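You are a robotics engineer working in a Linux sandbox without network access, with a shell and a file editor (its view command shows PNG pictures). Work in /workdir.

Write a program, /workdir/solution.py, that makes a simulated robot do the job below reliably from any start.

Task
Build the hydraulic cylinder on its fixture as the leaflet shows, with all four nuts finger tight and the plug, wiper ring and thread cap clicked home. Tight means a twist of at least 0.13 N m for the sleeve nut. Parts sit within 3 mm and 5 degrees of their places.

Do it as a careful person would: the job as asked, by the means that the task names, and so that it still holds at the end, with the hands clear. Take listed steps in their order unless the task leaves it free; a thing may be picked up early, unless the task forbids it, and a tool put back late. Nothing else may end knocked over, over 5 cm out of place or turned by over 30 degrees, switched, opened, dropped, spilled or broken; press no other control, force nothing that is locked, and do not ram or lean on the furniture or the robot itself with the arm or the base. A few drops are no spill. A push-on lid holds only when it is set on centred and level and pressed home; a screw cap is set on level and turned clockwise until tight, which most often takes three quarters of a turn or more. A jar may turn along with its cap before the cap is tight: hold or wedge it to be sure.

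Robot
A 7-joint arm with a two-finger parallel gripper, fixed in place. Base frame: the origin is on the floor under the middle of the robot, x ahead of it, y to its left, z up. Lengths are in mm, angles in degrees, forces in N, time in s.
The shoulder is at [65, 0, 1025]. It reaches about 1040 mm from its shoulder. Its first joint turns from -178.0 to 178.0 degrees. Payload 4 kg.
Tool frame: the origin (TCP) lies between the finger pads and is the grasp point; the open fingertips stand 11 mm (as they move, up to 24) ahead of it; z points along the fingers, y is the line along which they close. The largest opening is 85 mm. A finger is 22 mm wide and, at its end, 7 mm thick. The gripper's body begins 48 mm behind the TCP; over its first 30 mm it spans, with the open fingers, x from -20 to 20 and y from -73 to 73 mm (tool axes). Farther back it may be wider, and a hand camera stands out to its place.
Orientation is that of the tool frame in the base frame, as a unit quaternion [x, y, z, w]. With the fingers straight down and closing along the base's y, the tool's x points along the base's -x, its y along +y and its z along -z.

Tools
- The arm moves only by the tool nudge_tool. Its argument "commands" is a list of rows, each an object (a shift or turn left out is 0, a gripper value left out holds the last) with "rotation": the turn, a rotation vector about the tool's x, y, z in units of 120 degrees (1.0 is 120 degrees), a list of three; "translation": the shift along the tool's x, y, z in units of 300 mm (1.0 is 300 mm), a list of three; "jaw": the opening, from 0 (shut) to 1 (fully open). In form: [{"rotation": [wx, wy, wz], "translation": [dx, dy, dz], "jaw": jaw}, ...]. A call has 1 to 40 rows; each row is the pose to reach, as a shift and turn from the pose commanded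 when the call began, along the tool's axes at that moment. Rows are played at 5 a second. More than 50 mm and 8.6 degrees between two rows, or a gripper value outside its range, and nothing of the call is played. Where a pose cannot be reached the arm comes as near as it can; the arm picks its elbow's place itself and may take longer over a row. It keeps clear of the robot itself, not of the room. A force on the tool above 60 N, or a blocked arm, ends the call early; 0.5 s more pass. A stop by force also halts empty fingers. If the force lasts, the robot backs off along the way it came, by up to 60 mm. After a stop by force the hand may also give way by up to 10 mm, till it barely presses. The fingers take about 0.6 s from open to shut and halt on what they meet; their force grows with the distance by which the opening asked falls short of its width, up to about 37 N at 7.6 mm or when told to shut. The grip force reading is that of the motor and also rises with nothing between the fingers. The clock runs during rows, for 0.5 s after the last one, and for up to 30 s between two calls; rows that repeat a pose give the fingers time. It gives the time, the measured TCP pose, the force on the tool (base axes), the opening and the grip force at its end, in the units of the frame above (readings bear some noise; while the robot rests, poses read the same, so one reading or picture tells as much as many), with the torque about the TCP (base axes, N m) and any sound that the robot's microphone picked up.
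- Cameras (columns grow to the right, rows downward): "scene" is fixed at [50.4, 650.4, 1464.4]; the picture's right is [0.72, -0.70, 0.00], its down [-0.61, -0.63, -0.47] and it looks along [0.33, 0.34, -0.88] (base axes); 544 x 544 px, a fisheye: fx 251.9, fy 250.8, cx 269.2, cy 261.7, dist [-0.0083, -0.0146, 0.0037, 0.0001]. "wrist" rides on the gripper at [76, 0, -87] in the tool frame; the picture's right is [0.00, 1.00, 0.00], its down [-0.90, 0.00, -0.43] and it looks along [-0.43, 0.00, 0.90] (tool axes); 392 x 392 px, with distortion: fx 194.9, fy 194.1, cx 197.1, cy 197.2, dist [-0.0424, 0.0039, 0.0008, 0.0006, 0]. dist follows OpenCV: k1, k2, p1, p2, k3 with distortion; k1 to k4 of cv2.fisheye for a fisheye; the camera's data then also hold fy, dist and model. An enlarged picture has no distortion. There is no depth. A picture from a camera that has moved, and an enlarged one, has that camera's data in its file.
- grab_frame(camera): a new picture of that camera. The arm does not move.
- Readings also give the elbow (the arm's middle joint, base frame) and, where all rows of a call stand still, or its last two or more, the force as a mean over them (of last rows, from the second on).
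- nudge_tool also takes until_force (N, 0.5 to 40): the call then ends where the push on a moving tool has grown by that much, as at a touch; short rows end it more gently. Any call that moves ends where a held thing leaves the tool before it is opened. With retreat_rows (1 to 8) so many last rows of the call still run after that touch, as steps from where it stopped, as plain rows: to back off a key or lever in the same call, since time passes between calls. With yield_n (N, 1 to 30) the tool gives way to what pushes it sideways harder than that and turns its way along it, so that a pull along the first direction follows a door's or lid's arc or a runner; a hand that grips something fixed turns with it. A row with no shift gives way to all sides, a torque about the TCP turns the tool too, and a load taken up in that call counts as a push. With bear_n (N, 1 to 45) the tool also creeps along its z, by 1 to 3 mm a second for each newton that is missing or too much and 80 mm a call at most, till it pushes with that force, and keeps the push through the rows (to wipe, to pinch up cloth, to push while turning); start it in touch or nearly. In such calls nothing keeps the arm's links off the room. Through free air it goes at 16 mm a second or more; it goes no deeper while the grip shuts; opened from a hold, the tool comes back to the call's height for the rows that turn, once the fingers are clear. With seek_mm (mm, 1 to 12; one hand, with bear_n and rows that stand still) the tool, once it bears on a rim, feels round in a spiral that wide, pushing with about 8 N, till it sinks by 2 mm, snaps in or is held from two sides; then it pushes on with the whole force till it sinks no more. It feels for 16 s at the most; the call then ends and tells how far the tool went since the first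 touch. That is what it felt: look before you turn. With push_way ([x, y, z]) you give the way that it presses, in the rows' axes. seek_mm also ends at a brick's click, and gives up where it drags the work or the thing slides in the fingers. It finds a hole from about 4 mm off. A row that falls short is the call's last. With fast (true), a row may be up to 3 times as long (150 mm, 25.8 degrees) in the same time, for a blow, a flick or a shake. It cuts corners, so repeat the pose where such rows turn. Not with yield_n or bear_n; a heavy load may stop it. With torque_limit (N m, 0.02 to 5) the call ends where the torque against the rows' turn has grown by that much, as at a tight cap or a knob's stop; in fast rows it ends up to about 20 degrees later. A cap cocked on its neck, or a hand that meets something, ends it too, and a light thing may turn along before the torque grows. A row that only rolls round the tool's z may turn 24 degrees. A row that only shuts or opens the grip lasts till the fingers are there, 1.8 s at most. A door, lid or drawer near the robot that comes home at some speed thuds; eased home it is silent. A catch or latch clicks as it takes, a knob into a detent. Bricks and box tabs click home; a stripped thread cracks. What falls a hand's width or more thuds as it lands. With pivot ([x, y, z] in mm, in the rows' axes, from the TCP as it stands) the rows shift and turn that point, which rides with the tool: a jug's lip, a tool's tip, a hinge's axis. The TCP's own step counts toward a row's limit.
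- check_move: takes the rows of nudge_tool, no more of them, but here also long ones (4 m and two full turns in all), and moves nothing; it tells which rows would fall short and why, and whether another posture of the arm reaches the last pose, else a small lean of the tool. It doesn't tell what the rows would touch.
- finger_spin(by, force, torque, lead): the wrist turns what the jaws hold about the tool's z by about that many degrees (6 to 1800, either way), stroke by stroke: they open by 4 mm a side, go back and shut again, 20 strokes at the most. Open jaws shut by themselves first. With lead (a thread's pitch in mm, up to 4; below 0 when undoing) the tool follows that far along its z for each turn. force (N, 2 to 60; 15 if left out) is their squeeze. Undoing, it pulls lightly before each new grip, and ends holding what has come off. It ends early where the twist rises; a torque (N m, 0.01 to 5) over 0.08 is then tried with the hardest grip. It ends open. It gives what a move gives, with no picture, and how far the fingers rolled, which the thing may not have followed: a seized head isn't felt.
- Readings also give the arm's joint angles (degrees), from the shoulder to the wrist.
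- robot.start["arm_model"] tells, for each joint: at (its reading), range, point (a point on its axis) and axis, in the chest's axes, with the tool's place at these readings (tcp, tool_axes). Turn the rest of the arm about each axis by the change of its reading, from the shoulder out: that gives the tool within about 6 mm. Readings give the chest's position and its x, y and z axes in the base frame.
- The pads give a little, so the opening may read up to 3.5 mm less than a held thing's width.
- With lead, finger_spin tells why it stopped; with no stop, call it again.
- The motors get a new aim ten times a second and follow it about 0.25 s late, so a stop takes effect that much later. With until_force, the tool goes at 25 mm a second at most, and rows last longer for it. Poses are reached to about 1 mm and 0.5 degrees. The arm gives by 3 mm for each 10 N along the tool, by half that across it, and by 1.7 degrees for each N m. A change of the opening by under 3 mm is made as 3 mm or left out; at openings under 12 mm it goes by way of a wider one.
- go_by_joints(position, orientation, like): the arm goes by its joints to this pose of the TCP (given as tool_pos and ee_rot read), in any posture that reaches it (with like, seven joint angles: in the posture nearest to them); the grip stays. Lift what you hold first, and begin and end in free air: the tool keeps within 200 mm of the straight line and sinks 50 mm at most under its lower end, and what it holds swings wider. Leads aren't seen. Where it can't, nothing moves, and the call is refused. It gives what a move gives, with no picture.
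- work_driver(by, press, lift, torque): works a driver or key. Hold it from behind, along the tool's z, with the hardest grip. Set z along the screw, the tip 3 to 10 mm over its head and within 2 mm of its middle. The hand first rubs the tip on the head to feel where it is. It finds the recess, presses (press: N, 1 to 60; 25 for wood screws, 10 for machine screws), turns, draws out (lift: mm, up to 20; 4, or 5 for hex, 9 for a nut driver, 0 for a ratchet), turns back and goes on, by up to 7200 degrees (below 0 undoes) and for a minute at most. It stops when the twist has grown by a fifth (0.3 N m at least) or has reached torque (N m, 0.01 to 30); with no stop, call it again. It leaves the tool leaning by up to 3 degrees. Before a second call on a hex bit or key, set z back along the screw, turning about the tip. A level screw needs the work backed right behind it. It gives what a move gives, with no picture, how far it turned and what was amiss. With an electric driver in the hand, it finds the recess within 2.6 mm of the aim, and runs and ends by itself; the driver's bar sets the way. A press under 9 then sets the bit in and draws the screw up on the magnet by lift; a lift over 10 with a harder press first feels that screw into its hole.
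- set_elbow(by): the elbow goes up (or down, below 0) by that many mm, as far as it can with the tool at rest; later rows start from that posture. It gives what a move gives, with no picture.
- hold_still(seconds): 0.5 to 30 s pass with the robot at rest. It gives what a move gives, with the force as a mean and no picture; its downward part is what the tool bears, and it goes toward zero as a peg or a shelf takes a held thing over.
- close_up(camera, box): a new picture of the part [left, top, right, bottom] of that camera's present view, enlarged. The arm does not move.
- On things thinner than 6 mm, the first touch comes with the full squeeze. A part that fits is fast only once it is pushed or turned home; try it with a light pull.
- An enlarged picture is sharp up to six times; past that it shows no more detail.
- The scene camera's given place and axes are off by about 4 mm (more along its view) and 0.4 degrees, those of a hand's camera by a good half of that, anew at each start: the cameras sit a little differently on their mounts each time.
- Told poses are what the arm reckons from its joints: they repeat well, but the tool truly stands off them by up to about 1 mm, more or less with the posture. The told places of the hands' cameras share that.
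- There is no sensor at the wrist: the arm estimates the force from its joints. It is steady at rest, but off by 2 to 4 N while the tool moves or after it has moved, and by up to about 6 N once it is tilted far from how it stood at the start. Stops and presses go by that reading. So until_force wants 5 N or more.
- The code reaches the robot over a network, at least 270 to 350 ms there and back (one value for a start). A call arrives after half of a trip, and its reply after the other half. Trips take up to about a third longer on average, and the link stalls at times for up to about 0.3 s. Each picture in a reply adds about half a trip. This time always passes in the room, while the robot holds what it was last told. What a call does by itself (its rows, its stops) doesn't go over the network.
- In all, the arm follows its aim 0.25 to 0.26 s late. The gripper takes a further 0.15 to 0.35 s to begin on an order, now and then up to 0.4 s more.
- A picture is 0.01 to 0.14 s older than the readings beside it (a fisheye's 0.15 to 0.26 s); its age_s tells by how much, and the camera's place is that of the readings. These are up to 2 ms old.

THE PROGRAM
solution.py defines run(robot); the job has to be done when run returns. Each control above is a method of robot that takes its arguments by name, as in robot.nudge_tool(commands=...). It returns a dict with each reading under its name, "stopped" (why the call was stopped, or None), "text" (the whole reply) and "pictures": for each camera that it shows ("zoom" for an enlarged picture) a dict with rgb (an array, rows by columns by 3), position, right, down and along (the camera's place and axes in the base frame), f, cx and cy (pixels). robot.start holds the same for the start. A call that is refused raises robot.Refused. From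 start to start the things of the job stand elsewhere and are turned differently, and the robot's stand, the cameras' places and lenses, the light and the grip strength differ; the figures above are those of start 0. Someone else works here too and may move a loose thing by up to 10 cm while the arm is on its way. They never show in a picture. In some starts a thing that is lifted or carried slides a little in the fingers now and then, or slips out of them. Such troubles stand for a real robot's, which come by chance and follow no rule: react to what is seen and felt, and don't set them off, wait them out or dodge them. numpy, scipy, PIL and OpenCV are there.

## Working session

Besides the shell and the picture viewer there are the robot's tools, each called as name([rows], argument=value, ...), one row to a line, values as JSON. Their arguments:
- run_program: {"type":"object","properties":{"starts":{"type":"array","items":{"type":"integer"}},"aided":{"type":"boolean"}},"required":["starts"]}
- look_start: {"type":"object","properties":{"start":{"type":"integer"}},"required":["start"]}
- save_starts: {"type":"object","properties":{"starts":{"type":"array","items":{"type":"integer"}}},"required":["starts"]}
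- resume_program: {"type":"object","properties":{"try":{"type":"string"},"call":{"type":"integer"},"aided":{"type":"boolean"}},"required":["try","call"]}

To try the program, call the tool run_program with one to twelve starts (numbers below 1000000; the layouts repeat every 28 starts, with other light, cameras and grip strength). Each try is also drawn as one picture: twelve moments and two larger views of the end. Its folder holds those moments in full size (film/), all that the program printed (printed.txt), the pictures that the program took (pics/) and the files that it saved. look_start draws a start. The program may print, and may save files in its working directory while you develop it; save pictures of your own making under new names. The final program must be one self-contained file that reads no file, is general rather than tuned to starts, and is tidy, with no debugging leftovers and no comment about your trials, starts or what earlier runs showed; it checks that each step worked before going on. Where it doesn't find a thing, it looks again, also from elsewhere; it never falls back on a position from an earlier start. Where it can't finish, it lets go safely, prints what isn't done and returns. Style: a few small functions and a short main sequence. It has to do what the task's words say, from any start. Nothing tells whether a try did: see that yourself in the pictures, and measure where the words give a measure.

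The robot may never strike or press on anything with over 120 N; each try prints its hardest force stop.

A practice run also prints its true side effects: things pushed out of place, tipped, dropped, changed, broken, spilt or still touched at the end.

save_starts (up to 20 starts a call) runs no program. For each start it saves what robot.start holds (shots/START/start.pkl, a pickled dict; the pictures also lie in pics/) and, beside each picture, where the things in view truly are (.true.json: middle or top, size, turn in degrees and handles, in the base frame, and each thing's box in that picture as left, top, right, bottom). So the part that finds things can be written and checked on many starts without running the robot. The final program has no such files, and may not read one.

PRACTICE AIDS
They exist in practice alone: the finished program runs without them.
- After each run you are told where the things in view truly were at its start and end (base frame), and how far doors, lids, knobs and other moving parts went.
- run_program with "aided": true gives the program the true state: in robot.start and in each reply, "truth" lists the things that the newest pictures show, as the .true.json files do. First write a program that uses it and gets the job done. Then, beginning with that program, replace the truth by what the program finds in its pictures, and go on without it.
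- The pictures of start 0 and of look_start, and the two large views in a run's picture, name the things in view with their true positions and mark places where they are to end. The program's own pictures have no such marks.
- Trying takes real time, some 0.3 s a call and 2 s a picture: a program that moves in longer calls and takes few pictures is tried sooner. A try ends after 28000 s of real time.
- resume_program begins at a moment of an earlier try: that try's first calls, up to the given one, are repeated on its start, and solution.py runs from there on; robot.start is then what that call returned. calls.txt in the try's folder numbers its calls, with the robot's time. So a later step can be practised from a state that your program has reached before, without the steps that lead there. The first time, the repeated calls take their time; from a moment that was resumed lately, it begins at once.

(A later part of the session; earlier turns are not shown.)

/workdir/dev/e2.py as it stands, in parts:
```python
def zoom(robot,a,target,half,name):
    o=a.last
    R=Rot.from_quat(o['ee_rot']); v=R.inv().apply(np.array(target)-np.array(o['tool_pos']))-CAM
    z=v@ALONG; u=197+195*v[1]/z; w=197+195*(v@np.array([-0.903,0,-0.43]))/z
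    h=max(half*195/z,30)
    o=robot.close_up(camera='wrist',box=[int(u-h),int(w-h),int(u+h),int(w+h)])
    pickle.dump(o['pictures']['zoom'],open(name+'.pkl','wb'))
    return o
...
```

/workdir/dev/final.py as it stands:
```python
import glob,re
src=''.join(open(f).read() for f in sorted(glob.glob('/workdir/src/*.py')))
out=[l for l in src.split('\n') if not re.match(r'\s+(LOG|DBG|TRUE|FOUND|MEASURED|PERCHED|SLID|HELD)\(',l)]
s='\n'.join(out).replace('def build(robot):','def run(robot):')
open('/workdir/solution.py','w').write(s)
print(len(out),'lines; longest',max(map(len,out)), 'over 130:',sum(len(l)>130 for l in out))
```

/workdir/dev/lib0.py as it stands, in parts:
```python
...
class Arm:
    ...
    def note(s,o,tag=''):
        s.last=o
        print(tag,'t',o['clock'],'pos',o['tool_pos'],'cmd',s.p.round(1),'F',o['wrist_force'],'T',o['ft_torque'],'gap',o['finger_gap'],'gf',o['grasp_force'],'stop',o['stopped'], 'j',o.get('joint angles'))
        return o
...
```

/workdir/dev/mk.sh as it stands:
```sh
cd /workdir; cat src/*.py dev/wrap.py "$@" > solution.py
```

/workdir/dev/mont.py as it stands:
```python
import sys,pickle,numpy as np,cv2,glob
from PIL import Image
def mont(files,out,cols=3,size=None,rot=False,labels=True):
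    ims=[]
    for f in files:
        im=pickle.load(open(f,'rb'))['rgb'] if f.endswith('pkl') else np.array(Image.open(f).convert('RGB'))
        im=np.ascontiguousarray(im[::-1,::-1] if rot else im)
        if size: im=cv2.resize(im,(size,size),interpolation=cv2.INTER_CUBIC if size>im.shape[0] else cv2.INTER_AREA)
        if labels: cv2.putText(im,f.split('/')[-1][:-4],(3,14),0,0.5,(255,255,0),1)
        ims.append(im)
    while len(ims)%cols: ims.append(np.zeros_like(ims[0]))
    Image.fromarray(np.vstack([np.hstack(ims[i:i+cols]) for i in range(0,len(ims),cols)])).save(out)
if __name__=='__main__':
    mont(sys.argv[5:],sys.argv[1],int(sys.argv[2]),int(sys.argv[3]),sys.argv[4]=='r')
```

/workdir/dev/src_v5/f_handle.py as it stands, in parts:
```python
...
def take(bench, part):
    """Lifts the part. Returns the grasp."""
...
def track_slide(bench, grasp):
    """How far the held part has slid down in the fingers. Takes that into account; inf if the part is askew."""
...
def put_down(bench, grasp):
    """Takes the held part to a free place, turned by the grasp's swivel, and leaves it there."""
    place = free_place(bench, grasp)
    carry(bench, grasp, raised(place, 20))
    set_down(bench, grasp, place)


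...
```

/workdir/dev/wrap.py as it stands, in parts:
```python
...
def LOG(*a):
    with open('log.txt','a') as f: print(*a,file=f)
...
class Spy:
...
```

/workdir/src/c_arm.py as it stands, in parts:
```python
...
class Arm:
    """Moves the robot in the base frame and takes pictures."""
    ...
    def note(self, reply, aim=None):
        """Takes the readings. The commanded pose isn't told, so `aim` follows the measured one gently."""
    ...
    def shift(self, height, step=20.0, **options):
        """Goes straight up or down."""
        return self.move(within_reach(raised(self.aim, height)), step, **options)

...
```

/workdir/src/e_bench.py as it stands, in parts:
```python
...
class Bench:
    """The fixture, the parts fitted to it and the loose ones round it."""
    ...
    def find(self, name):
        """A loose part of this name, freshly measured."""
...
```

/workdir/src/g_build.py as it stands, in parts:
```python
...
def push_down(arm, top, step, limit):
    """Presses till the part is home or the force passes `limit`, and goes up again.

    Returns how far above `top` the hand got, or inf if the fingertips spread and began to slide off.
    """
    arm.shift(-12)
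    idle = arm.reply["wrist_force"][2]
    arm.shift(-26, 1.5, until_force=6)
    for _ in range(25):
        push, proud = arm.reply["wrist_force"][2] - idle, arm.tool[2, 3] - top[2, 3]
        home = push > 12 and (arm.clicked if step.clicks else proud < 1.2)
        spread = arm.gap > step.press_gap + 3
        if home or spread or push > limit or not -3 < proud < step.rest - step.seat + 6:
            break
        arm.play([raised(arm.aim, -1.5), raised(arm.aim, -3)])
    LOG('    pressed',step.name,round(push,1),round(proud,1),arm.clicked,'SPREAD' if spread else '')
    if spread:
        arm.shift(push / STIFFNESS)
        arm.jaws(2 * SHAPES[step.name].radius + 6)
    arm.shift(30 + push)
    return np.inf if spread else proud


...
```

```bash
cd /workdir && d=runs/066_start259/pics; python3 dev/mont.py dev/m259.png 9 176 n $(ls $d/*.png | awk -F/ '{n=substr($NF,1,3)+0; if(n>=227&&n<=390) print}'); sed -n 215,375p runs/066_start259/calls.txt | awk '{printf "%s %s %s; ", $1,$2,substr($4,1,5)}'
```

```text
215 451.7 nudge; 216 452.2 close; 217 470.3 nudge; 218 471.7 nudge; 219 472.0 close; 220 490.1 nudge; 221 491.6 nudge; 222 492.0 close; 223 501.1 nudge; 224 504.2 nudge; 225 507.4 nudge; 226 509.6 nudge; 227 510.0 close; 228 513.6 nudge; 229 514.0 close; 230 516.7 close; 231 519.0 nudge; 232 519.3 close; 233 524.6 nudge; 234 525.0 close; 235 528.7 nudge; 236 530.6 nudge; 237 531.0 close; 238 533.4 nudge; 239 535.4 nudge; 240 537.2 nudge; 241 537.6 close; 242 540.3 close; 243 542.6 nudge; 244 542.9 close; 245 548.7 nudge; 246 549.1 close; 247 552.8 nudge; 248 554.7 nudge; 249 555.0 close; 250 557.4 nudge; 251 561.0 nudge; 252 561.4 close; 253 562.2 close; 254 564.3 nudge; 255 566.6 nudge; 256 566.9 close; 257 585.0 nudge; 258 586.8 nudge; 259 587.1 close; 260 605.3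 nudge; 261 607.1 nudge; 262 607.5 close; 263 625.7 nudge; 264 627.1 nudge; 265 631.6 nudge; 266 636.1 nudge; 267 638.0 nudge; 268 640.1 nudge; 269 643.3 nudge; 270 643.6 close; 271 646.3 close; 272 648.4 nudge; 273 648.8 close; 274 655.3 nudge; 275 655.7 close; 276 659.4 nudge; 277 662.0 nudge; 278 662.4 close; 279 664.7 nudge; 280 666.6 nudge; 281 668.2 nudge; 282 668.6 close; 283 671.2 close; 284 673.3 nudge; 285 673.7 close; 286 680.0 nudge; 287 680.5 close; 288 684.2 nudge; 289 686.5 nudge; 290 687.0 close; 291 690.1 nudge; 292 694.9 nudge; 293 695.3 close; 294 696.0 close; 295 698.1 nudge; 296 703.3 nudge; 297 703.7 close; 298 711.5 nudge; 299 713.4 nudge; 300 715.5 nudge; 301 715.9 close; 302 718.9 nudge; 303 719.2 close; 304 721.8 close; 305 723.9 nudge; 306 724.3 close; 307 727.7 nudge; 308 728.0 close; 309 732.0 nudge; 310 734.0 nudge; 311 734.4 close; 312 736.6 nudge; 313 741.1 nudge; 314 745.7 nudge; 315 747.6 nudge; 316 749.6 nudge; 317 752.3 nudge; 318 752.7 close; 319 753.5 close; 320 755.6 nudge; 321 756.0 close; 322 760.2 nudge; 323 760.6 close; 324 764.2 nudge; 325 766.8 nudge; 326 767.2 close; 327 769.5 nudge; 328 773.5 nudge; 329 773.9 close; 330 774.7 close; 331 776.5 nudge; 332 779.4 nudge; 333 841.1 finge; 334 909.0 finge; 335 910.5 nudge; 336 912.6 nudge; 337 913.1 close; 338 916.0 nudge; 339 916.4 close; 340 917.2 close; 341 919.4 nudge; 342 919.8 close; 343 924.0 nudge; 344 924.4 close; 345 928.1 nudge; 346 930.2 nudge; 347 930.6 close; 348 933.1 nudge; 349 938.4 nudge; 350 942.7 nudge; 351 944.6 nudge; 352 946.7 nudge; 353 950.1 nudge; 354 950.6 close; 355 951.4 close; 356 953.5 nudge; 357 954.0 close; 358 958.1 nudge; 359 958.6 close; 360 962.2 nudge; 361 964.1 nudge; 362 964.4 close; 363 967.5 nudge; 364 971.9 nudge; 365 972.3 close; 366 973.1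 close; 367 975.1 nudge; 368 977.5 nudge; 369 1039.0 finge; 370 1107.4 finge; 371 1108.8 nudge; 372 1110.9 nudge; 373 1111.2 close; 374 1114.3 nudge; 375 1114.7 close; 
```

View /workdir/dev/m259.png

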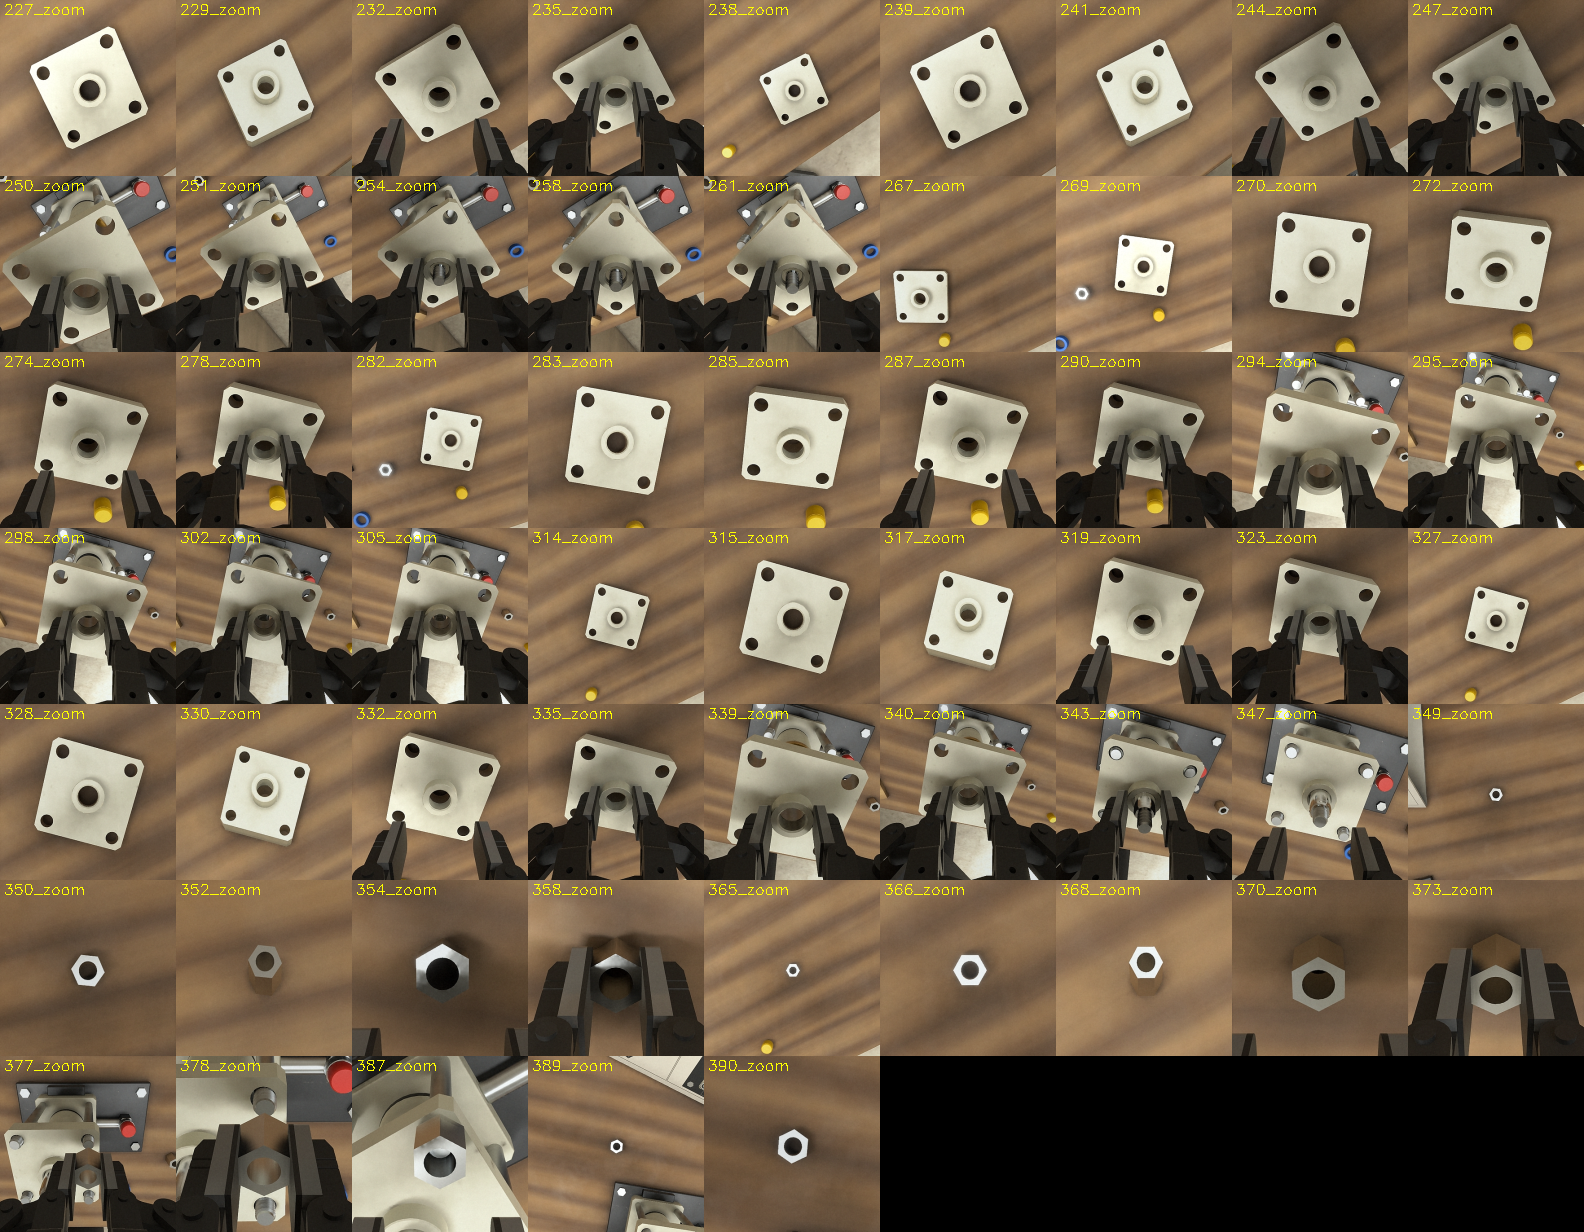

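```bash
cd /workdir && grep -n -A3 '"head cap"' src/b_vision.py src/a_geometry.py src/d_parts.py | cut -c1-220; grep -n -A6 "def fingertip" src/*.py; grep -h "HELD head cap" runs/0[4-7]*/log.txt | awk '{print $(NF-1)}' | sort -n | tr '\n' ' '; echo; grep -h -A2 "sight head cap" runs/06[1-7]*/log.txt | grep "take<fetch" | head -8 | cut -c1-250
```

```text
src/a_geometry.py:194:    "head cap": Shape(Lathe((40, 0), (40, 16.5), sides=4), Lathe((14, 16.5), (14, 28)),
src/a_geometry.py-195-                      Lathe((8.6, 0), (8.6, 16.5), (8.6, 28), bore=True),
src/a_geometry.py-196-                      *(Lathe((5.5, 0), (5.5, 16.5), at=rod, bore=True) for rod in TIE_RODS), period=90),
src/a_geometry.py-197-    "sleeve nut": Shape(Lathe((8.6, 0), (8.6, 20), sides=6), Lathe((5.15, 0), (5.15, 20), bore=True), period=60),
--
src/d_parts.py:10:          "stop tube": (90,), "gland bush": (90, 180), "head cap": (90, 180), "sleeve nut": (90,), "wiper ring": (90,),
src/d_parts.py-11-          "thread cap": (90, 180)}
src/d_parts.py-12-
src/d_parts.py-13-
src/a_geometry.py:244:def fingertip(gap):
src/a_geometry.py-245-    """How far the fingertips stand ahead of the TCP at this opening."""
src/a_geometry.py-246-    return np.sqrt(57.15 ** 2 - (gap / 2 - 5.1) ** 2) - 32.6
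src/a_geometry.py-247-
src/a_geometry.py-248-
src/a_geometry.py-249-def hand_boxes(gap):
src/a_geometry.py-250-    """The hand as boxes (low corner, high corner) in the tool frame."""
-0.3 -0.2 -0.2 -0.2 -0.1 -0.1 -0.1 -0.0 0.0 0.1 0.1 0.1 0.2 0.2 0.2 0.3 0.3 0.3 0.4 0.4 0.4 0.4 0.5 0.7 0.7 0.7 0.8 0.8 0.8 0.8 0.8 0.8 0.9 1.0 1.0 1.0 1.0 1.0 1.1 1.1 1.2 1.5 2.3 4.5 5.6 
337 713.5 nudge_ take<fetch<set_on<fit_part<build {'commands': 8, 'until_force': 12, 'd': [0.2, 0.0, 54.9], 'jaw': -1.0} p[418.7, 224.8, 781.8] yaw38.8 z[ 0.1 -0.1] F[-1.6, -0.4, -1.8] T[0.03, -0.26, 0.15] g40.8/0.0 j[26, 38, -8, 110, 9, 32, -2]  
338 715.7 nudge_ jaws<take<fetch<set_on<fit_part {'commands': 3, 'd': [0.0, -0.0, 0.0], 'jaw': 0.0} p[418.8, 224.9, 781.8] yaw38.9 z[0.1 0. ] F[-1.3, -0.2, -1.7] T[0.03, -0.32, 0.14] g28.1/36.2 j[26, 38, -8, 110, 9, 32, -2]  ['mean force: [-1.42, -0.
292 580.6 nudge_ take<fetch<set_on<fit_part<build {'commands': 8, 'until_force': 12, 'd': [-0.0, 0.0, 54.8], 'jaw': -1.0} p[603.3, 390.1, 780.8] yaw36.1 z[-0.1 -0.1] F[-1.3, 0.2, 2.2] T[-0.15, -0.26, 0.28] g40.7/0.1 j[40, 64, 11, 48, -11, 68, 5]  
293 582.8 nudge_ jaws<take<fetch<set_on<fit_part {'commands': 3, 'd': [0.0, -0.0, 0.0], 'jaw': 0.0} p[603.3, 390.3, 780.8] yaw36.1 z[-0.1 -0.1] F[-1.1, 0.6, 1.9] T[-0.26, -0.23, 0.24] g26.7/47.7 j[40, 64, 11, 48, -11, 68, 5]  ['mean force: [-0.63, 0.
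327 689.2 nudge_ take<fetch<set_on<fit_part<build {'commands': 8, 'until_force': 12, 'd': [-0.6, -0.2, 55.2], 'jaw': -1.0} p[544.5, 370.5, 781.8] yaw37.1 z[0.2 0.1] F[1.1, 0.2, 0.4] T[-0.13, 0.04, 0.09] g41.6/0.1 j[41, 55, 7, 68, -7, 57, 4]  
328 691.0 nudge_ jaws<take<fetch<set_on<fit_part {'commands': 3, 'd': [-0.0, 0.0, -0.0], 'jaw': 0.0} p[544.5, 370.4, 781.7] yaw37.1 z[0.2 0.2] F[0.8, 0.0, 0.8] T[0.09, 0.16, 0.1] g26.8/37.6 j[41, 55, 7, 68, -7, 57, 4]  ['mean force: [1.1, 0.31, 0.54]
371 788.9 nudge_ take<fetch<set_on<fit_part<build {'commands': 8, 'until_force': 12, 'd': [-0.2, 0.1, 55.2], 'jaw': -1.0} p[557.9, 234.2, 781.0] yaw21.0 z[-0.2 -0.2] F[-0.9, 0.6, -0.5] T[-0.21, -0.24, -0.03] g40.8/0.0 j[31, 49, 11, 83, -11, 49, 4]  
372 790.7 nudge_ jaws<take<fetch<set_on<fit_part {'commands': 3, 'd': [0.0, -0.0, 0.0], 'jaw': 0.0} p[558.1, 234.3, 781.3] yaw21.0 z[-0.2 -0. ] F[-0.1, 1.2, -0.9] T[-0.2, -0.25, 0.03] g26.8/37.8 j[31, 49, 11, 83, -11, 49, 4]  ['mean force: [-0.7, 0.8
```

```bash
cd /workdir && cat > dev/e33.py <<'EOF'
def run(robot):
    global SPY
    SPY=Spy(robot); arm=Arm(SPY); bench=Bench(arm)
    for i in range(8):
        try:
            g=take(bench,bench.find('head cap'))
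            f=arm.reply['grasp_force'],arm.gap,arm.reply['wrist_force'][2]
            a=track_slide(bench,g)
            arm.shift(130,44)
            b=track_slide(bench,g)
            arm.note(SPY.hold_still(seconds=10))
            c=track_slide(bench,g)
            put_down(bench,g)
            LOG('    RES',i,f,np.round([a,b,c],1))
        except Lost as e:
            LOG('    RES',i,e); bench.held=None
EOF
sh dev/mk.sh dev/aid.py dev/e33.py
```

```text
(no output)
```

run_program(starts=[259,104], aided=true)

```text
start 259: the program ran to its end; ended at 468 s after 194 calls; force stops 0; side effects: none; picture: runs/075_start259/film.png
truly, at the start (base frame, mm): barrel seal middle [215.0, 485.0, 754.0], turned -17.0 degrees; cylinder barrel middle [212.0, 625.0, 775.0], turned 40.0 degrees; piston rod middle [354.0, 617.0, 808.0], turned -139.0 degrees; stop tube middle [327.0, 417.0, 751.0], turned 174.0 degrees; gland bush middle [240.0, 742.0, 749.0], turned -114.0 degrees; head cap middle [654.0, 94.0, 754.0], turned 34.0 degrees; sleeve nut middle [528.0, 306.0, 750.0], turned 80.0 degrees; sleeve nut middle [432.0, 238.0, 750.0], turned 142.0 degrees; sleeve nut middle [743.0, 406.0, 750.0], turned 145.0 degrees; wiper ring middle [429.0, 315.0, 745.0], turned 27.0 degrees; port plug middle [727.0, 161.0, 750.0], turned 107.0 degrees; thread cap middle [542.0, 183.0, 749.0], turned 129.0 degrees; seal rest middle [215.0, 485.0, 746.0], turned -17.0 degrees
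truly, at the end (base frame, mm): barrel seal middle [215.0, 485.0, 754.0], turned -17.0 degrees; cylinder barrel middle [212.0, 625.0, 775.0], turned 40.0 degrees; piston rod middle [354.0, 617.0, 808.0], turned -139.0 degrees; stop tube middle [327.0, 417.0, 751.0], turned 174.0 degrees; gland bush middle [240.0, 742.0, 749.0], turned -114.0 degrees; head cap middle [650.0, 241.0, 754.0], turned 53.0 degrees; sleeve nut middle [528.0, 306.0, 750.0], turned 80.0 degrees; sleeve nut middle [432.0, 238.0, 750.0], turned 142.0 degrees; sleeve nut middle [743.0, 406.0, 750.0], turned 145.0 degrees; wiper ring middle [429.0, 315.0, 745.0], turned 27.0 degrees; port plug middle [727.0, 161.0, 750.0], turned 107.0 degrees; thread cap middle [542.0, 183.0, 749.0], turned 129.0 degrees

start 104: the program ran to its end; ended at 422 s after 184 calls; force stops 0; side effects: none; picture: runs/075_start104/film.png
truly, at the start (base frame, mm): barrel seal middle [241.0, 522.0, 754.0], turned -23.0 degrees; cylinder barrel middle [498.0, 514.0, 775.0], turned -154.0 degrees; piston rod middle [156.0, 608.0, 808.0], turned -120.0 degrees; stop tube middle [325.0, 376.0, 751.0], turned 176.0 degrees; gland bush middle [386.0, 636.0, 749.0], turned -12.0 degrees; head cap middle [584.0, 377.0, 754.0], turned 144.0 degrees; sleeve nut middle [672.0, 212.0, 750.0], turned 139.0 degrees; sleeve nut middle [487.0, 280.0, 750.0], turned 55.0 degrees; sleeve nut middle [439.0, 551.0, 750.0], turned 22.0 degrees; sleeve nut middle [520.0, 300.0, 750.0], turned -159.0 degrees; wiper ring middle [601.0, 56.0, 745.0], turned -46.0 degrees; port plug middle [552.0, 215.0, 750.0], turned 3.0 degrees; thread cap middle [569.0, 281.0, 749.0], turned -125.0 degrees; seal rest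 middle [241.0, 522.0, 746.0], turned -23.0 degrees
truly, at the end (base frame, mm): barrel seal middle [241.0, 522.0, 754.0], turned -23.0 degrees; cylinder barrel middle [498.0, 514.0, 775.0], turned -154.0 degrees; piston rod middle [156.0, 608.0, 808.0], turned -120.0 degrees; stop tube middle [325.0, 376.0, 751.0], turned 176.0 degrees; gland bush middle [386.0, 636.0, 749.0], turned -12.0 degrees; head cap middle [593.0, 142.0, 754.0], turned 120.0 degrees; sleeve nut middle [672.0, 212.0, 750.0], turned 139.0 degrees; sleeve nut middle [487.0, 280.0, 750.0], turned 55.0 degrees; sleeve nut middle [439.0, 551.0, 750.0], turned 22.0 degrees; sleeve nut middle [520.0, 300.0, 750.0], turned -159.0 degrees; wiper ring middle [601.0, 56.0, 745.0], turned -46.0 degrees; port plug middle [552.0, 215.0, 750.0], turned 3.0 degrees; thread cap middle [569.0, 281.0, 749.0], turned -125.0 degrees; cylinder leaflet middle [715.0, 573.0, 873.0], turned -33.0 degrees
```

```bash
cd /workdir && for d in $(ls -d runs/* | tail -2); do echo $d; grep "RES" $d/log.txt; done
```

```text
runs/075_start104
    RES 0 (37.6, 26.9, -4.6) [-0.1 -0.5  0.1]
    RES 1 (38.4, 26.9, -4.0) [ 0.8 -0.2  0.3]
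    RES 2 (37.6, 26.9, -4.2) [ 0.2 -0.2 -0.2]
    RES 3 (38.1, 26.9, -4.4) [-0.  -0.1 -0.2]
    RES 4 (38.0, 27.1, -3.9) [0.4 0.4 0.4]
    RES 5 (38.2, 26.9, -3.7) [ 0.2 -0.   0.3]
    RES 6 the head cap slipped out
    RES 7 (37.9, 26.9, -4.0) [ 0.2 -0.4 -0.2]
runs/075_start259
    RES 0 (47.0, 27.9, -1.6) [0.3 0.5 0.3]
    RES 1 (46.8, 27.9, -3.0) [0.4 0.1 0.2]
    RES 2 (46.7, 27.9, -3.3) [0.8 0.3 0.3]
    RES 3 (45.8, 27.9, -3.4) [0.5 0.4 0.1]
    RES 4 (46.8, 27.9, -3.8) [0.3 0.4 0.2]
    RES 5 (46.6, 27.9, -1.8) [0.8 0.2 0.1]
    RES 6 (46.7, 27.9, -3.7) [ 0.3 -0.1  0.1]
    RES 7 (46.8, 27.9, -3.5) [0.4 0.3 0.2]
```

```bash
cd /workdir && python3 dev/final.py && cp solution.py dev/final_v6.py && rm -rf dev/src_v6 && cp -r src dev/src_v6 && python3 -m py_compile solution.py && diff dev/final_v5.py solution.py; grep -nE "LOG|DBG|TRUE|HELD|FOUND|MEASURED|SLID|PERCHED|truth|open\(" solution.py; awk '{ if (length>120) print FNR }' solution.py; wc -l solution.py; tail -22 solution.py
```

```text
1566 lines; longest 120 over 130: 0
6a7
> from contextlib import suppress
25a27,30
> class OutOfReach(Failed):
>     """The arm can't get to a pose."""
> 
> 
557,559c562,569
<             self.shift(max(HIGH - self.tool[2, 3], 0))
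<             self.unfold(lookout(heading(self.tool[:3, 3])))
<         raise Failed("the arm fell short of a pose")
---
>             self.work_free()
>         raise OutOfReach("the arm fell short of a pose")
> 
>     def work_free(self):
>         """Unfolds the arm high up, and so far to the front that the elbow is clear of the robot's mast."""
>         self.shift(max(HIGH - self.tool[2, 3], 0))
>         if not self.unfold(lookout(min(heading(self.tool[:3, 3]), 60))):
>             self.unfold(lookout(30))
826,827c836,838
<                 self.arm.travel(view, self.free_height(), OPEN)
<                 return True
---
>                 with suppress(OutOfReach):
>                     self.arm.travel(view, self.free_height(), OPEN)
>                     return True
1565 solution.py
        let_go(bench, bench.held)
    arm.shift(max(HIGH - arm.tool[2, 3], 0), 10)


# ---------------------------------------------------------------- the job

def run(robot):
    arm, bench, to_do = Arm(robot), None, [step.name for step in LEAFLET] + ["tidying up"]
    try:
        bench = Bench(arm)
        for step, following in zip(LEAFLET, LEAFLET[1:] + [None]):
            fit_part(bench, step)
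            if step.name == "sleeve nut" and following.name != step.name:
                tighten_nuts(bench)
            to_do.remove(step.name)
        while bench.props:
            put_back(bench, bench.props.pop())
        print("The cylinder is built.")
    except (Failed, robot.Refused) as trouble:
        print(f"Stopped: {trouble}. Not done: {', '.join(to_do)}.")
    finally:
        stand_clear(arm, bench)
```

run_program(starts=[264,265,266,267,268,269,270,271,272,273,274,286])

```text
start 264: the program ran to its end; ended at 1415 s after 419 calls; force stops 0; side effects: none; picture: runs/076_start264/film.png
truly, at the start (base frame, mm): barrel seal middle [265.0, 548.0, 754.0], turned -35.0 degrees; cylinder barrel middle [70.0, 603.0, 775.0], turned 163.0 degrees; piston rod middle [198.0, 588.0, 808.0], turned -73.0 degrees; stop tube middle [363.0, 596.0, 751.0], turned 140.0 degrees; gland bush middle [309.0, 671.0, 749.0], turned 15.0 degrees; head cap middle [419.0, 225.0, 754.0], turned -141.0 degrees; sleeve nut middle [479.0, 303.0, 750.0], turned 80.0 degrees; sleeve nut middle [224.0, 459.0, 750.0], turned -78.0 degrees; sleeve nut middle [446.0, 132.0, 750.0], turned 94.0 degrees; sleeve nut middle [457.0, 468.0, 750.0], turned -179.0 degrees; wiper ring middle [554.0, 362.0, 745.0], turned 84.0 degrees; port plug middle [629.0, 304.0, 750.0], turned 89.0 degrees; thread cap middle [558.0, 284.0, 749.0], turned -110.0 degrees
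truly, at the end (base frame, mm): barrel seal middle [354.0, 439.0, 774.0], turned -95.0 degrees; cylinder barrel middle [353.0, 438.0, 812.0], turned 118.0 degrees; piston rod middle [353.0, 439.0, 852.0], turned -101.0 degrees; head cap middle [354.0, 439.0, 870.0], turned -135.0 degrees; sleeve nut middle [396.0, 439.0, 882.0], turned -111.0 degrees; sleeve nut middle [353.0, 396.0, 882.0], turned 111.0 degrees; sleeve nut middle [353.0, 481.0, 882.0], turned -2.0 degrees; sleeve nut middle [311.0, 439.0, 882.0], turned 28.0 degrees; wiper ring middle [354.0, 439.0, 889.0], turned 100.0 degrees; thread cap middle [353.0, 439.0, 916.0], turned -95.0 degrees; seal rest middle [265.0, 548.0, 746.0], turned -35.0 degrees; cylinder leaflet middle [582.0, 641.0, 873.0], turned -45.0 degrees
The cylinder is built.

start 265: the program ran to its end; ended at 1418 s after 419 calls; force stops 0; side effects: none; picture: runs/076_start265/film.png
truly, at the start (base frame, mm): barrel seal middle [199.0, 487.0, 754.0], turned -43.0 degrees; cylinder barrel middle [363.0, 779.0, 775.0], turned -81.0 degrees; piston rod middle [288.0, 401.0, 808.0], turned -140.0 degrees; stop tube middle [233.0, 628.0, 751.0], turned 179.0 degrees; gland bush middle [454.0, 591.0, 749.0], turned 40.0 degrees; head cap middle [515.0, 247.0, 754.0], turned 72.0 degrees; sleeve nut middle [560.0, 348.0, 750.0], turned -58.0 degrees; sleeve nut middle [401.0, 205.0, 750.0], turned 83.0 degrees; sleeve nut middle [609.0, 118.0, 750.0], turned 34.0 degrees; sleeve nut middle [608.0, 357.0, 750.0], turned 138.0 degrees; wiper ring middle [592.0, 182.0, 745.0], turned 21.0 degrees; port plug middle [658.0, 300.0, 750.0], turned -50.0 degrees; thread cap middle [652.0, 167.0, 749.0],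 turned -91.0 degrees; seal rest middle [199.0, 487.0, 746.0], turned -43.0 degrees
truly, at the end (base frame, mm): barrel seal middle [424.0, 439.0, 774.0], turned -87.0 degrees; cylinder barrel middle [424.0, 439.0, 812.0], turned -106.0 degrees; piston rod middle [424.0, 439.0, 852.0], turned -152.0 degrees; head cap middle [425.0, 439.0, 870.0], turned 45.0 degrees; sleeve nut middle [467.0, 439.0, 882.0], turned 132.0 degrees; sleeve nut middle [424.0, 481.0, 882.0], turned -58.0 degrees; sleeve nut middle [382.0, 439.0, 882.0], turned -33.0 degrees; sleeve nut middle [424.0, 396.0, 882.0], turned -9.0 degrees; wiper ring middle [425.0, 439.0, 889.0], turned 52.0 degrees; thread cap middle [424.0, 439.0, 916.0], turned -60.0 degrees; seal rest middle [199.0, 486.0, 746.0], turned -43.0 degrees
the fingers did not close on the head cap; trying again
The cylinder is built.

start 266: the program ran to its end; ended at 1632 s after 507 calls; force stops 0; side effects: none; picture: runs/076_start266/film.png
truly, at the start (base frame, mm): barrel seal middle [301.0, 446.0, 754.0], turned -38.0 degrees; cylinder barrel middle [162.0, 702.0, 775.0], turned -17.0 degrees; piston rod middle [341.0, 697.0, 808.0], turned 10.0 degrees; stop tube middle [266.0, 846.0, 751.0], turned 167.0 degrees; gland bush middle [456.0, 695.0, 749.0], turned 31.0 degrees; head cap middle [709.0, 163.0, 754.0], turned 105.0 degrees; sleeve nut middle [611.0, 265.0, 750.0], turned -144.0 degrees; sleeve nut middle [568.0, 392.0, 750.0], turned 63.0 degrees; sleeve nut middle [472.0, 276.0, 750.0], turned 29.0 degrees; wiper ring middle [512.0, 534.0, 745.0], turned -4.0 degrees; port plug middle [678.0, 380.0, 750.0], turned 53.0 degrees; thread cap middle [383.0, 386.0, 749.0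], turned 71.0 degrees; seal rest middle [301.0, 446.0, 746.0], turned -38.0 degrees
truly, at the end (base frame, mm): barrel seal middle [424.0, 510.0, 774.0], turned -86.0 degrees; cylinder barrel middle [424.0, 509.0, 812.0], turned -66.0 degrees; piston rod middle [424.0, 509.0, 852.0], turned -14.0 degrees; head cap middle [424.0, 510.0, 870.0], turned 135.0 degrees; sleeve nut middle [467.0, 509.0, 882.0], turned 71.0 degrees; sleeve nut middle [382.0, 509.0, 882.0], turned 151.0 degrees; sleeve nut middle [424.0, 552.0, 882.0], turned -58.0 degrees; sleeve nut middle [424.0, 467.0, 882.0], turned -127.0 degrees; wiper ring middle [425.0, 510.0, 889.0], turned 3.0 degrees; port plug middle [482.0, 451.0, 779.0], turned 75.0 degrees; thread cap middle [424.0, 509.0, 916.0], turned 116.0 degrees; seal rest middle [301.0, 446.0, 746.0], turned -38.0 degrees
the port plug is not where it was; trying again
The cylinder is built.

start 267: the program ran to its end; ended at 1543 s after 476 calls; force stops 0; side effects: none; picture: runs/076_start267/film.png
truly, at the start (base frame, mm): barrel seal middle [180.0, 618.0, 754.0], turned -62.0 degrees; cylinder barrel middle [480.0, 598.0, 775.0], turned 121.0 degrees; piston rod middle [130.0, 675.0, 808.0], turned 171.0 degrees; stop tube middle [394.0, 722.0, 751.0], turned 157.0 degrees; gland bush middle [269.0, 511.0, 749.0], turned 69.0 degrees; head cap middle [603.0, 390.0, 754.0], turned -69.0 degrees; sleeve nut middle [370.0, 306.0, 750.0], turned 78.0 degrees; sleeve nut middle [535.0, 518.0, 750.0], turned 11.0 degrees; sleeve nut middle [277.0, 589.0, 750.0], turned 2.0 degrees; sleeve nut middle [464.0, 355.0, 750.0], turned -177.0 degrees; wiper ring middle [557.0, 312.0, 745.0], turned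 45.0 degrees; port plug middle [568.0, 243.0, 750.0], turned 55.0 degrees; thread cap middle [603.0, 588.0, 749.0], turned -36.0 degrees; seal rest middle [180.0, 618.0, 746.0], turned -62.0 degrees
truly, at the end (base frame, mm): cylinder barrel middle [388.0, 545.0, 812.0], turned 106.0 degrees; piston rod middle [389.0, 545.0, 852.0], turned 140.0 degrees; head cap middle [389.0, 545.0, 870.0], turned -45.0 degrees; sleeve nut middle [346.0, 545.0, 882.0], turned -32.0 degrees; sleeve nut middle [389.0, 587.0, 882.0], turned -120.0 degrees; sleeve nut middle [431.0, 545.0, 882.0], turned 130.0 degrees; sleeve nut middle [389.0, 502.0, 882.0], turned 53.0 degrees; wiper ring middle [389.0, 545.0, 889.0], turned 60.0 degrees; thread cap middle [389.0, 545.0, 916.0], turned 124.0 degrees; seal rest middle [180.0, 618.0, 746.0], turned -62.0 degrees
the sleeve nut slipped out; trying again
the thread cap slipped out; trying again
The cylinder is built.

start 268: the program ran to its end; ended at 1449 s after 430 calls; force stops 0; side effects: none; picture: runs/076_start268/film.png
truly, at the start (base frame, mm): barrel seal middle [235.0, 539.0, 754.0], turned -81.0 degrees; cylinder barrel middle [229.0, 722.0, 775.0], turned -10.0 degrees; piston rod middle [177.0, 617.0, 808.0], turned 124.0 degrees; stop tube middle [99.0, 568.0, 751.0], turned -168.0 degrees; gland bush middle [154.0, 441.0, 749.0], turned -25.0 degrees; head cap middle [443.0, 628.0, 754.0], turned 135.0 degrees; sleeve nut middle [559.0, 259.0, 750.0], turned 115.0 degrees; sleeve nut middle [422.0, 268.0, 750.0], turned -29.0 degrees; sleeve nut middle [241.0, 437.0, 750.0], turned -18.0 degrees; sleeve nut middle [641.0, 326.0, 750.0], turned -159.0 degrees; wiper ring middle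 [337.0, 320.0, 745.0], turned -136.0 degrees; port plug middle [559.0, 493.0, 750.0], turned -165.0 degrees; thread cap middle [528.0, 291.0, 749.0], turned 149.0 degrees
truly, at the end (base frame, mm): barrel seal middle [389.0, 474.0, 774.0], turned -95.0 degrees; cylinder barrel middle [389.0, 474.0, 812.0], turned -26.0 degrees; piston rod middle [389.0, 474.0, 852.0], turned 99.0 degrees; head cap middle [389.0, 474.0, 870.0], turned 135.0 degrees; sleeve nut middle [389.0, 431.0, 882.0], turned 52.0 degrees; sleeve nut middle [389.0, 516.0, 882.0], turned -179.0 degrees; sleeve nut middle [431.0, 474.0, 882.0], turned 132.0 degrees; sleeve nut middle [346.0, 474.0, 882.0], turned 90.0 degrees; wiper ring middle [389.0, 474.0, 889.0], turned -136.0 degrees; thread cap middle [389.0, 474.0, 916.0], turned 170.0 degrees; seal rest middle [235.0, 539.0, 746.0], turned -81.0 degrees
the piston rod did not sit well in the fingers; trying again
The cylinder is built.

start 269: the program ran to its end; ended at 1584 s after 508 calls; force stops 0; side effects: none; picture: runs/076_start269/film.png
truly, at the start (base frame, mm): barrel seal middle [159.0, 496.0, 754.0], turned -39.0 degrees; cylinder barrel middle [-3.0, 594.0, 775.0], turned 19.0 degrees; piston rod middle [350.0, 566.0, 808.0], turned 97.0 degrees; stop tube middle [53.0, 692.0, 751.0], turned -75.0 degrees; gland bush middle [222.0, 688.0, 749.0], turned 15.0 degrees; head cap middle [583.0, 386.0, 754.0], turned -59.0 degrees; sleeve nut middle [549.0, 202.0, 750.0], turned -86.0 degrees; sleeve nut middle [285.0, 266.0, 750.0], turned -172.0 degrees; sleeve nut middle [420.0, 207.0, 750.0], turned 136.0 degrees; sleeve nut middle [575.0, 151.0, 750.0], turned -15.0 degrees; wiper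 ring middle [681.0, 335.0, 745.0], turned 173.0 degrees; port plug middle [471.0, 241.0, 750.0], turned -93.0 degrees; thread cap middle [299.0, 324.0, 749.0], turned 62.0 degrees; seal rest middle [159.0, 496.0, 746.0], turned -39.0 degrees
truly, at the end (base frame, mm): cylinder barrel middle [353.0, 439.0, 812.0], turned -31.0 degrees; piston rod middle [353.0, 439.0, 852.0], turned 79.0 degrees; head cap middle [354.0, 439.0, 870.0], turned -45.0 degrees; sleeve nut middle [353.0, 396.0, 882.0], turned 174.0 degrees; sleeve nut middle [396.0, 439.0, 882.0], turned 14.0 degrees; sleeve nut middle [311.0, 439.0, 882.0], turned 27.0 degrees; sleeve nut middle [353.0, 481.0, 882.0], turned -119.0 degrees; wiper ring middle [354.0, 439.0, 889.0], turned -116.0 degrees; thread cap middle [353.0, 439.0, 916.0], turned 113.0 degrees; seal rest middle [158.0, 497.0, 746.0], turned -38.0 degrees
the piston rod slipped out; trying again
the stop tube slipped out; trying again
the fingers did not close on the stop tube; trying again
The cylinder is built.

start 270: the program ran to its end; ended at 1424 s after 403 calls; force stops 0; side effects: none; picture: runs/076_start270/film.png
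truly, at the start (base frame, mm): barrel seal middle [274.0, 294.0, 754.0], turned -56.0 degrees; cylinder barrel middle [286.0, 606.0, 775.0], turned 49.0 degrees; piston rod middle [414.0, 504.0, 808.0], turned 97.0 degrees; stop tube middle [504.0, 435.0, 751.0], turned 14.0 degrees; gland bush middle [140.0, 562.0, 749.0], turned -75.0 degrees; head cap middle [622.0, 218.0, 754.0], turned 74.0 degrees; sleeve nut middle [402.0, 250.0, 750.0], turned 62.0 degrees; sleeve nut middle [814.0, 302.0, 750.0], turned -138.0 degrees; sleeve nut middle [534.0, 253.0, 750.0], turned -87.0 degrees; sleeve nut middle [596.0, 390.0, 750.0], turned -5.0 degrees; wiper ring middle [708.0, 88.0, 745.0], turned -140.0 degrees; port plug middle [517.0, 161.0, 750.0], turned -180.0 degrees; thread cap middle [502.0, 120.0, 749.0], turned -140.0 degrees
truly, at the end (base frame, mm): barrel seal middle [424.0, 368.0, 774.0], turned -78.0 degrees; cylinder barrel middle [424.0, 368.0, 812.0], turned 19.0 degrees; piston rod middle [424.0, 368.0, 852.0], turned 81.0 degrees; head cap middle [424.0, 368.0, 870.0], turned 134.0 degrees; sleeve nut middle [424.0, 325.0, 882.0], turned -67.0 degrees; sleeve nut middle [382.0, 368.0, 882.0], turned 27.0 degrees; sleeve nut middle [424.0, 410.0, 882.0], turned -180.0 degrees; sleeve nut middle [467.0, 368.0, 882.0], turned -166.0 degrees; wiper ring middle [425.0, 368.0, 889.0], turned -92.0 degrees; port plug middle [482.0, 310.0, 779.0], turned -165.0 degrees; thread cap middle [424.0, 368.0, 916.0], turned -105.0 degrees; seal rest middle [274.0, 294.0, 746.0], turned -56.0 degrees
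The cylinder is built.

start 271: the program ran to its end; ended at 1571 s after 479 calls; force stops 0; side effects: none; picture: runs/076_start271/film.png
truly, at the start (base frame, mm): barrel seal middle [237.0, 474.0, 754.0], turned -13.0 degrees; cylinder barrel middle [331.0, 279.0, 775.0], turned 96.0 degrees; piston rod middle [352.0, 634.0, 808.0], turned 96.0 degrees; stop tube middle [148.0, 611.0, 751.0], turned -74.0 degrees; gland bush middle [187.0, 346.0, 749.0], turned -79.0 degrees; head cap middle [542.0, 371.0, 754.0], turned -37.0 degrees; sleeve nut middle [335.0, 556.0, 750.0], turned 63.0 degrees; sleeve nut middle [606.0, 144.0, 750.0], turned 88.0 degrees; sleeve nut middle [247.0, 311.0, 750.0], turned 168.0 degrees; sleeve nut middle [502.0, 163.0, 750.0], turned -139.0 degrees; wiper ring middle [449.0, 303.0, 745.0], turned 68.0 degrees; port plug middle [491.0, 240.0, 750.0], turned -65.0 degrees; thread cap middle [587.0, 286.0, 749.0], turned -179.0 degrees; seal rest middle [237.0, 474.0, 746.0], turned -13.0 degrees
truly, at the end (base frame, mm): barrel seal middle [353.0, 439.0, 774.0], turned -86.0 degrees; cylinder barrel middle [353.0, 439.0, 812.0], turned 98.0 degrees; piston rod middle [354.0, 439.0, 852.0], turned 69.0 degrees; head cap middle [354.0, 439.0, 870.0], turned -46.0 degrees; sleeve nut middle [353.0, 396.0, 882.0], turned -127.0 degrees; sleeve nut middle [311.0, 439.0, 882.0], turned 27.0 degrees; sleeve nut middle [353.0, 481.0, 882.0], turned 1.0 degrees; sleeve nut middle [396.0, 439.0, 882.0], turned 75.0 degrees; wiper ring middle [354.0, 439.0, 889.0], turned 67.0 degrees; port plug middle [411.0, 381.0, 779.0], turned -136.0 degrees; thread cap middle [354.0, 439.0, 916.0], turned -164.0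 degrees; seal rest middle [237.0, 474.0, 746.0], turned -13.0 degrees
the port plug slipped out; trying again
the stop tube slipped out; trying again
The cylinder is built.

start 272: the program ran to its end; ended at 1596 s after 451 calls; force stops 0; side effects: none; picture: runs/076_start272/film.png
truly, at the start (base frame, mm): barrel seal middle [241.0, 522.0, 754.0], turned -23.0 degrees; cylinder barrel middle [498.0, 514.0, 775.0], turned -154.0 degrees; piston rod middle [156.0, 608.0, 808.0], turned -120.0 degrees; stop tube middle [325.0, 376.0, 751.0], turned 176.0 degrees; gland bush middle [386.0, 636.0, 749.0], turned -12.0 degrees; head cap middle [584.0, 377.0, 754.0], turned 144.0 degrees; sleeve nut middle [672.0, 212.0, 750.0], turned 139.0 degrees; sleeve nut middle [487.0, 280.0, 750.0], turned 55.0 degrees; sleeve nut middle [439.0, 551.0, 750.0], turned 22.0 degrees; sleeve nut middle [520.0, 300.0, 750.0], turned -159.0 degrees; wiper ring middle [601.0, 56.0, 745.0], turned -46.0 degrees; port plug middle [552.0, 215.0, 750.0], turned 3.0 degrees; thread cap middle [569.0, 281.0, 749.0], turned -125.0 degrees
truly, at the end (base frame, mm): barrel seal middle [424.0, 439.0, 774.0], turned -103.0 degrees; cylinder barrel middle [424.0, 438.0, 812.0], turned -169.0 degrees; piston rod middle [424.0, 439.0, 852.0], turned -163.0 degrees; head cap middle [425.0, 439.0, 870.0], turned 135.0 degrees; sleeve nut middle [424.0, 481.0, 882.0], turned 61.0 degrees; sleeve nut middle [382.0, 439.0, 882.0], turned -29.0 degrees; sleeve nut middle [424.0, 396.0, 882.0], turned 173.0 degrees; sleeve nut middle [467.0, 439.0, 882.0], turned 13.0 degrees; wiper ring middle [425.0, 439.0, 889.0], turned -2.0 degrees; thread cap middle [424.0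, 439.0, 916.0], turned -103.0 degrees; seal rest middle [241.0, 522.0, 746.0], turned -23.0 degrees
the fingers did not close on the sleeve nut; trying again
The cylinder is built.

start 273: the program ran to its end; ended at 1593 s after 472 calls; force stops 0; side effects: none; picture: runs/076_start273/film.png
truly, at the start (base frame, mm): barrel seal middle [474.0, 597.0, 754.0], turned -80.0 degrees; cylinder barrel middle [389.0, 494.0, 775.0], turned 68.0 degrees; piston rod middle [644.0, 434.0, 808.0], turned 88.0 degrees; stop tube middle [359.0, 314.0, 751.0], turned -148.0 degrees; gland bush middle [435.0, 737.0, 749.0], turned 32.0 degrees; head cap middle [418.0, 151.0, 754.0], turned -20.0 degrees; sleeve nut middle [325.0, 387.0, 750.0], turned 126.0 degrees; sleeve nut middle [469.0, 525.0, 750.0], turned -20.0 degrees; sleeve nut middle [667.0, 50.0, 750.0], turned -2.0 degrees; sleeve nut middle [611.0, 371.0, 750.0], turned 23.0 degrees; wiper ring middle [369.0, 2.0, 745.0], turned -166.0 degrees; port plug middle [580.0, 261.0, 750.0], turned 28.0 degrees; thread cap middle [601.0, 220.0, 749.0], turned 94.0 degrees
truly, at the end (base frame, mm): barrel seal middle [510.0, 410.0, 774.0], turned 173.0 degrees; cylinder barrel middle [510.0, 410.0, 812.0], turned 8.0 degrees; head cap middle [510.0, 410.0, 870.0], turned 0.0 degrees; sleeve nut middle [540.0, 440.0, 882.0], turned -46.0 degrees; sleeve nut middle [540.0, 380.0, 882.0], turned 26.0 degrees; sleeve nut middle [480.0, 440.0, 882.0], turned 161.0 degrees; sleeve nut middle [480.0, 380.0, 882.0], turned -114.0 degrees; wiper ring middle [510.0, 410.0, 889.0], turned -169.0 degrees; thread cap middle [510.0, 410.0, 916.0], turned 81.0 degrees; seal rest middle [474.0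, 599.0, 746.0], turned -81.0 degrees
the cylinder barrel is not where it was; trying again
The cylinder is built.

start 274: the program ran to its end; ended at 1589 s after 494 calls; force stops 0; side effects: none; picture: runs/076_start274/film.png
truly, at the start (base frame, mm): barrel seal middle [262.0, 460.0, 754.0], turned -22.0 degrees; cylinder barrel middle [440.0, 568.0, 775.0], turned -36.0 degrees; piston rod middle [606.0, 513.0, 808.0], turned -8.0 degrees; stop tube middle [370.0, 419.0, 751.0], turned -90.0 degrees; gland bush middle [363.0, 711.0, 749.0], turned 10.0 degrees; head cap middle [865.0, 196.0, 754.0], turned -28.0 degrees; sleeve nut middle [423.0, 229.0, 750.0], turned 64.0 degrees; sleeve nut middle [651.0, 402.0, 750.0], turned -39.0 degrees; sleeve nut middle [479.0, 334.0, 750.0], turned 112.0 degrees; sleeve nut middle [498.0, 163.0, 750.0], turned 131.0 degrees; wiper ring middle [662.0, 297.0, 745.0], turned -84.0 degrees; port plug middle [488.0, 287.0, 750.0], turned -160.0 degrees; thread cap middle [594.0, 327.0, 749.0], turned -38.0 degrees; seal rest middle [262.0, 460.0, 746.0], turned -22.0 degrees
truly, at the end (base frame, mm): barrel seal middle [495.0, 439.0, 774.0], turned -85.0 degrees; cylinder barrel middle [495.0, 439.0, 812.0], turned -52.0 degrees; piston rod middle [496.0, 439.0, 852.0], turned -1.0 degrees; head cap middle [495.0, 439.0, 870.0], turned 44.0 degrees; sleeve nut middle [537.0, 438.0, 882.0], turned -109.0 degrees; sleeve nut middle [495.0, 481.0, 882.0], turned -129.0 degrees; sleeve nut middle [495.0, 396.0, 882.0], turned -12.0 degrees; sleeve nut middle [453.0, 438.0, 882.0], turned 14.0 degrees; wiper ring middle [495.0, 439.0, 889.0], turned -68.0 degrees; thread cap middle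 [496.0, 439.0, 916.0], turned 22.0 degrees; seal rest middle [262.0, 460.0, 746.0], turned -22.0 degrees
the piston rod did not sit well in the fingers; trying again
The cylinder is built.

start 286: the program ran to its end; ended at 1444 s after 416 calls; force stops 0; side effects: none; picture: runs/076_start286/film.png
truly, at the start (base frame, mm): barrel seal middle [214.0, 470.0, 754.0], turned -39.0 degrees; cylinder barrel middle [253.0, 386.0, 775.0], turned -65.0 degrees; piston rod middle [71.0, 594.0, 808.0], turned -39.0 degrees; stop tube middle [164.0, 397.0, 751.0], turned 47.0 degrees; gland bush middle [170.0, 629.0, 749.0], turned 9.0 degrees; head cap middle [291.0, 572.0, 754.0], turned -35.0 degrees; sleeve nut middle [272.0, 306.0, 750.0], turned -47.0 degrees; sleeve nut middle [537.0, 174.0, 750.0], turned 54.0 degrees; sleeve nut middle [459.0, 218.0, 750.0], turned -149.0 degrees; sleeve nut middle [650.0, 391.0, 750.0], turned 104.0 degrees; wiper ring middle [362.0, 206.0, 745.0], turned -86.0 degrees; port plug middle [513.0, 471.0, 750.0], turned -24.0 degrees; thread cap middle [492.0, 242.0, 749.0], turned -169.0 degrees
truly, at the end (base frame, mm): barrel seal middle [389.0, 404.0, 774.0], turned -103.0 degrees; cylinder barrel middle [389.0, 403.0, 812.0], turned -81.0 degrees; piston rod middle [389.0, 403.0, 852.0], turned -89.0 degrees; head cap middle [389.0, 404.0, 870.0], turned -45.0 degrees; sleeve nut middle [389.0, 446.0, 882.0], turned -55.0 degrees; sleeve nut middle [431.0, 403.0, 882.0], turned -167.0 degrees; sleeve nut middle [346.0, 403.0, 882.0], turned 146.0 degrees; sleeve nut middle [389.0, 361.0, 882.0], turned -7.0 degrees; wiper ring middle [389.0, 404.0, 889.0], turned -84.0 degrees; thread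 cap middle [389.0, 403.0, 916.0], turned -156.0 degrees; seal rest middle [214.0, 470.0, 746.0], turned -39.0 degrees
The cylinder is built.
```

```bash
cd /workdir && python3 - <<'EOF'
import glob,cv2,numpy as np
ims=[]
for d in sorted(glob.glob('runs/076_*')):
    im=cv2.imread(d+'/film.png')[600:1000,760:1160].copy()
    cv2.putText(im,d[-3:],(4,20),0,0.7,(0,255,0),2); ims.append(im)
cv2.imwrite('dev/m076.png',np.vstack([np.hstack(ims[i:i+4]) for i in range(0,12,4)]))
ims=[]
for d in sorted(glob.glob('runs/076_*')):
    fs=sorted(glob.glob(d+'/pics/*zoom.png'))
    im=cv2.resize(cv2.imread(fs[-3]),(300,300),interpolation=cv2.INTER_AREA)
    cv2.putText(im,d[-3:],(4,20),0,0.7,(0,255,0),2); ims.append(im)
cv2.imwrite('dev/m076b.png',np.vstack([np.hstack(ims[i:i+4]) for i in range(0,12,4)]))
EOF
cmp solution.py dev/final_v6.py && cmp solution.py runs/076_start286/solution.py && echo same
```

```text
same
```

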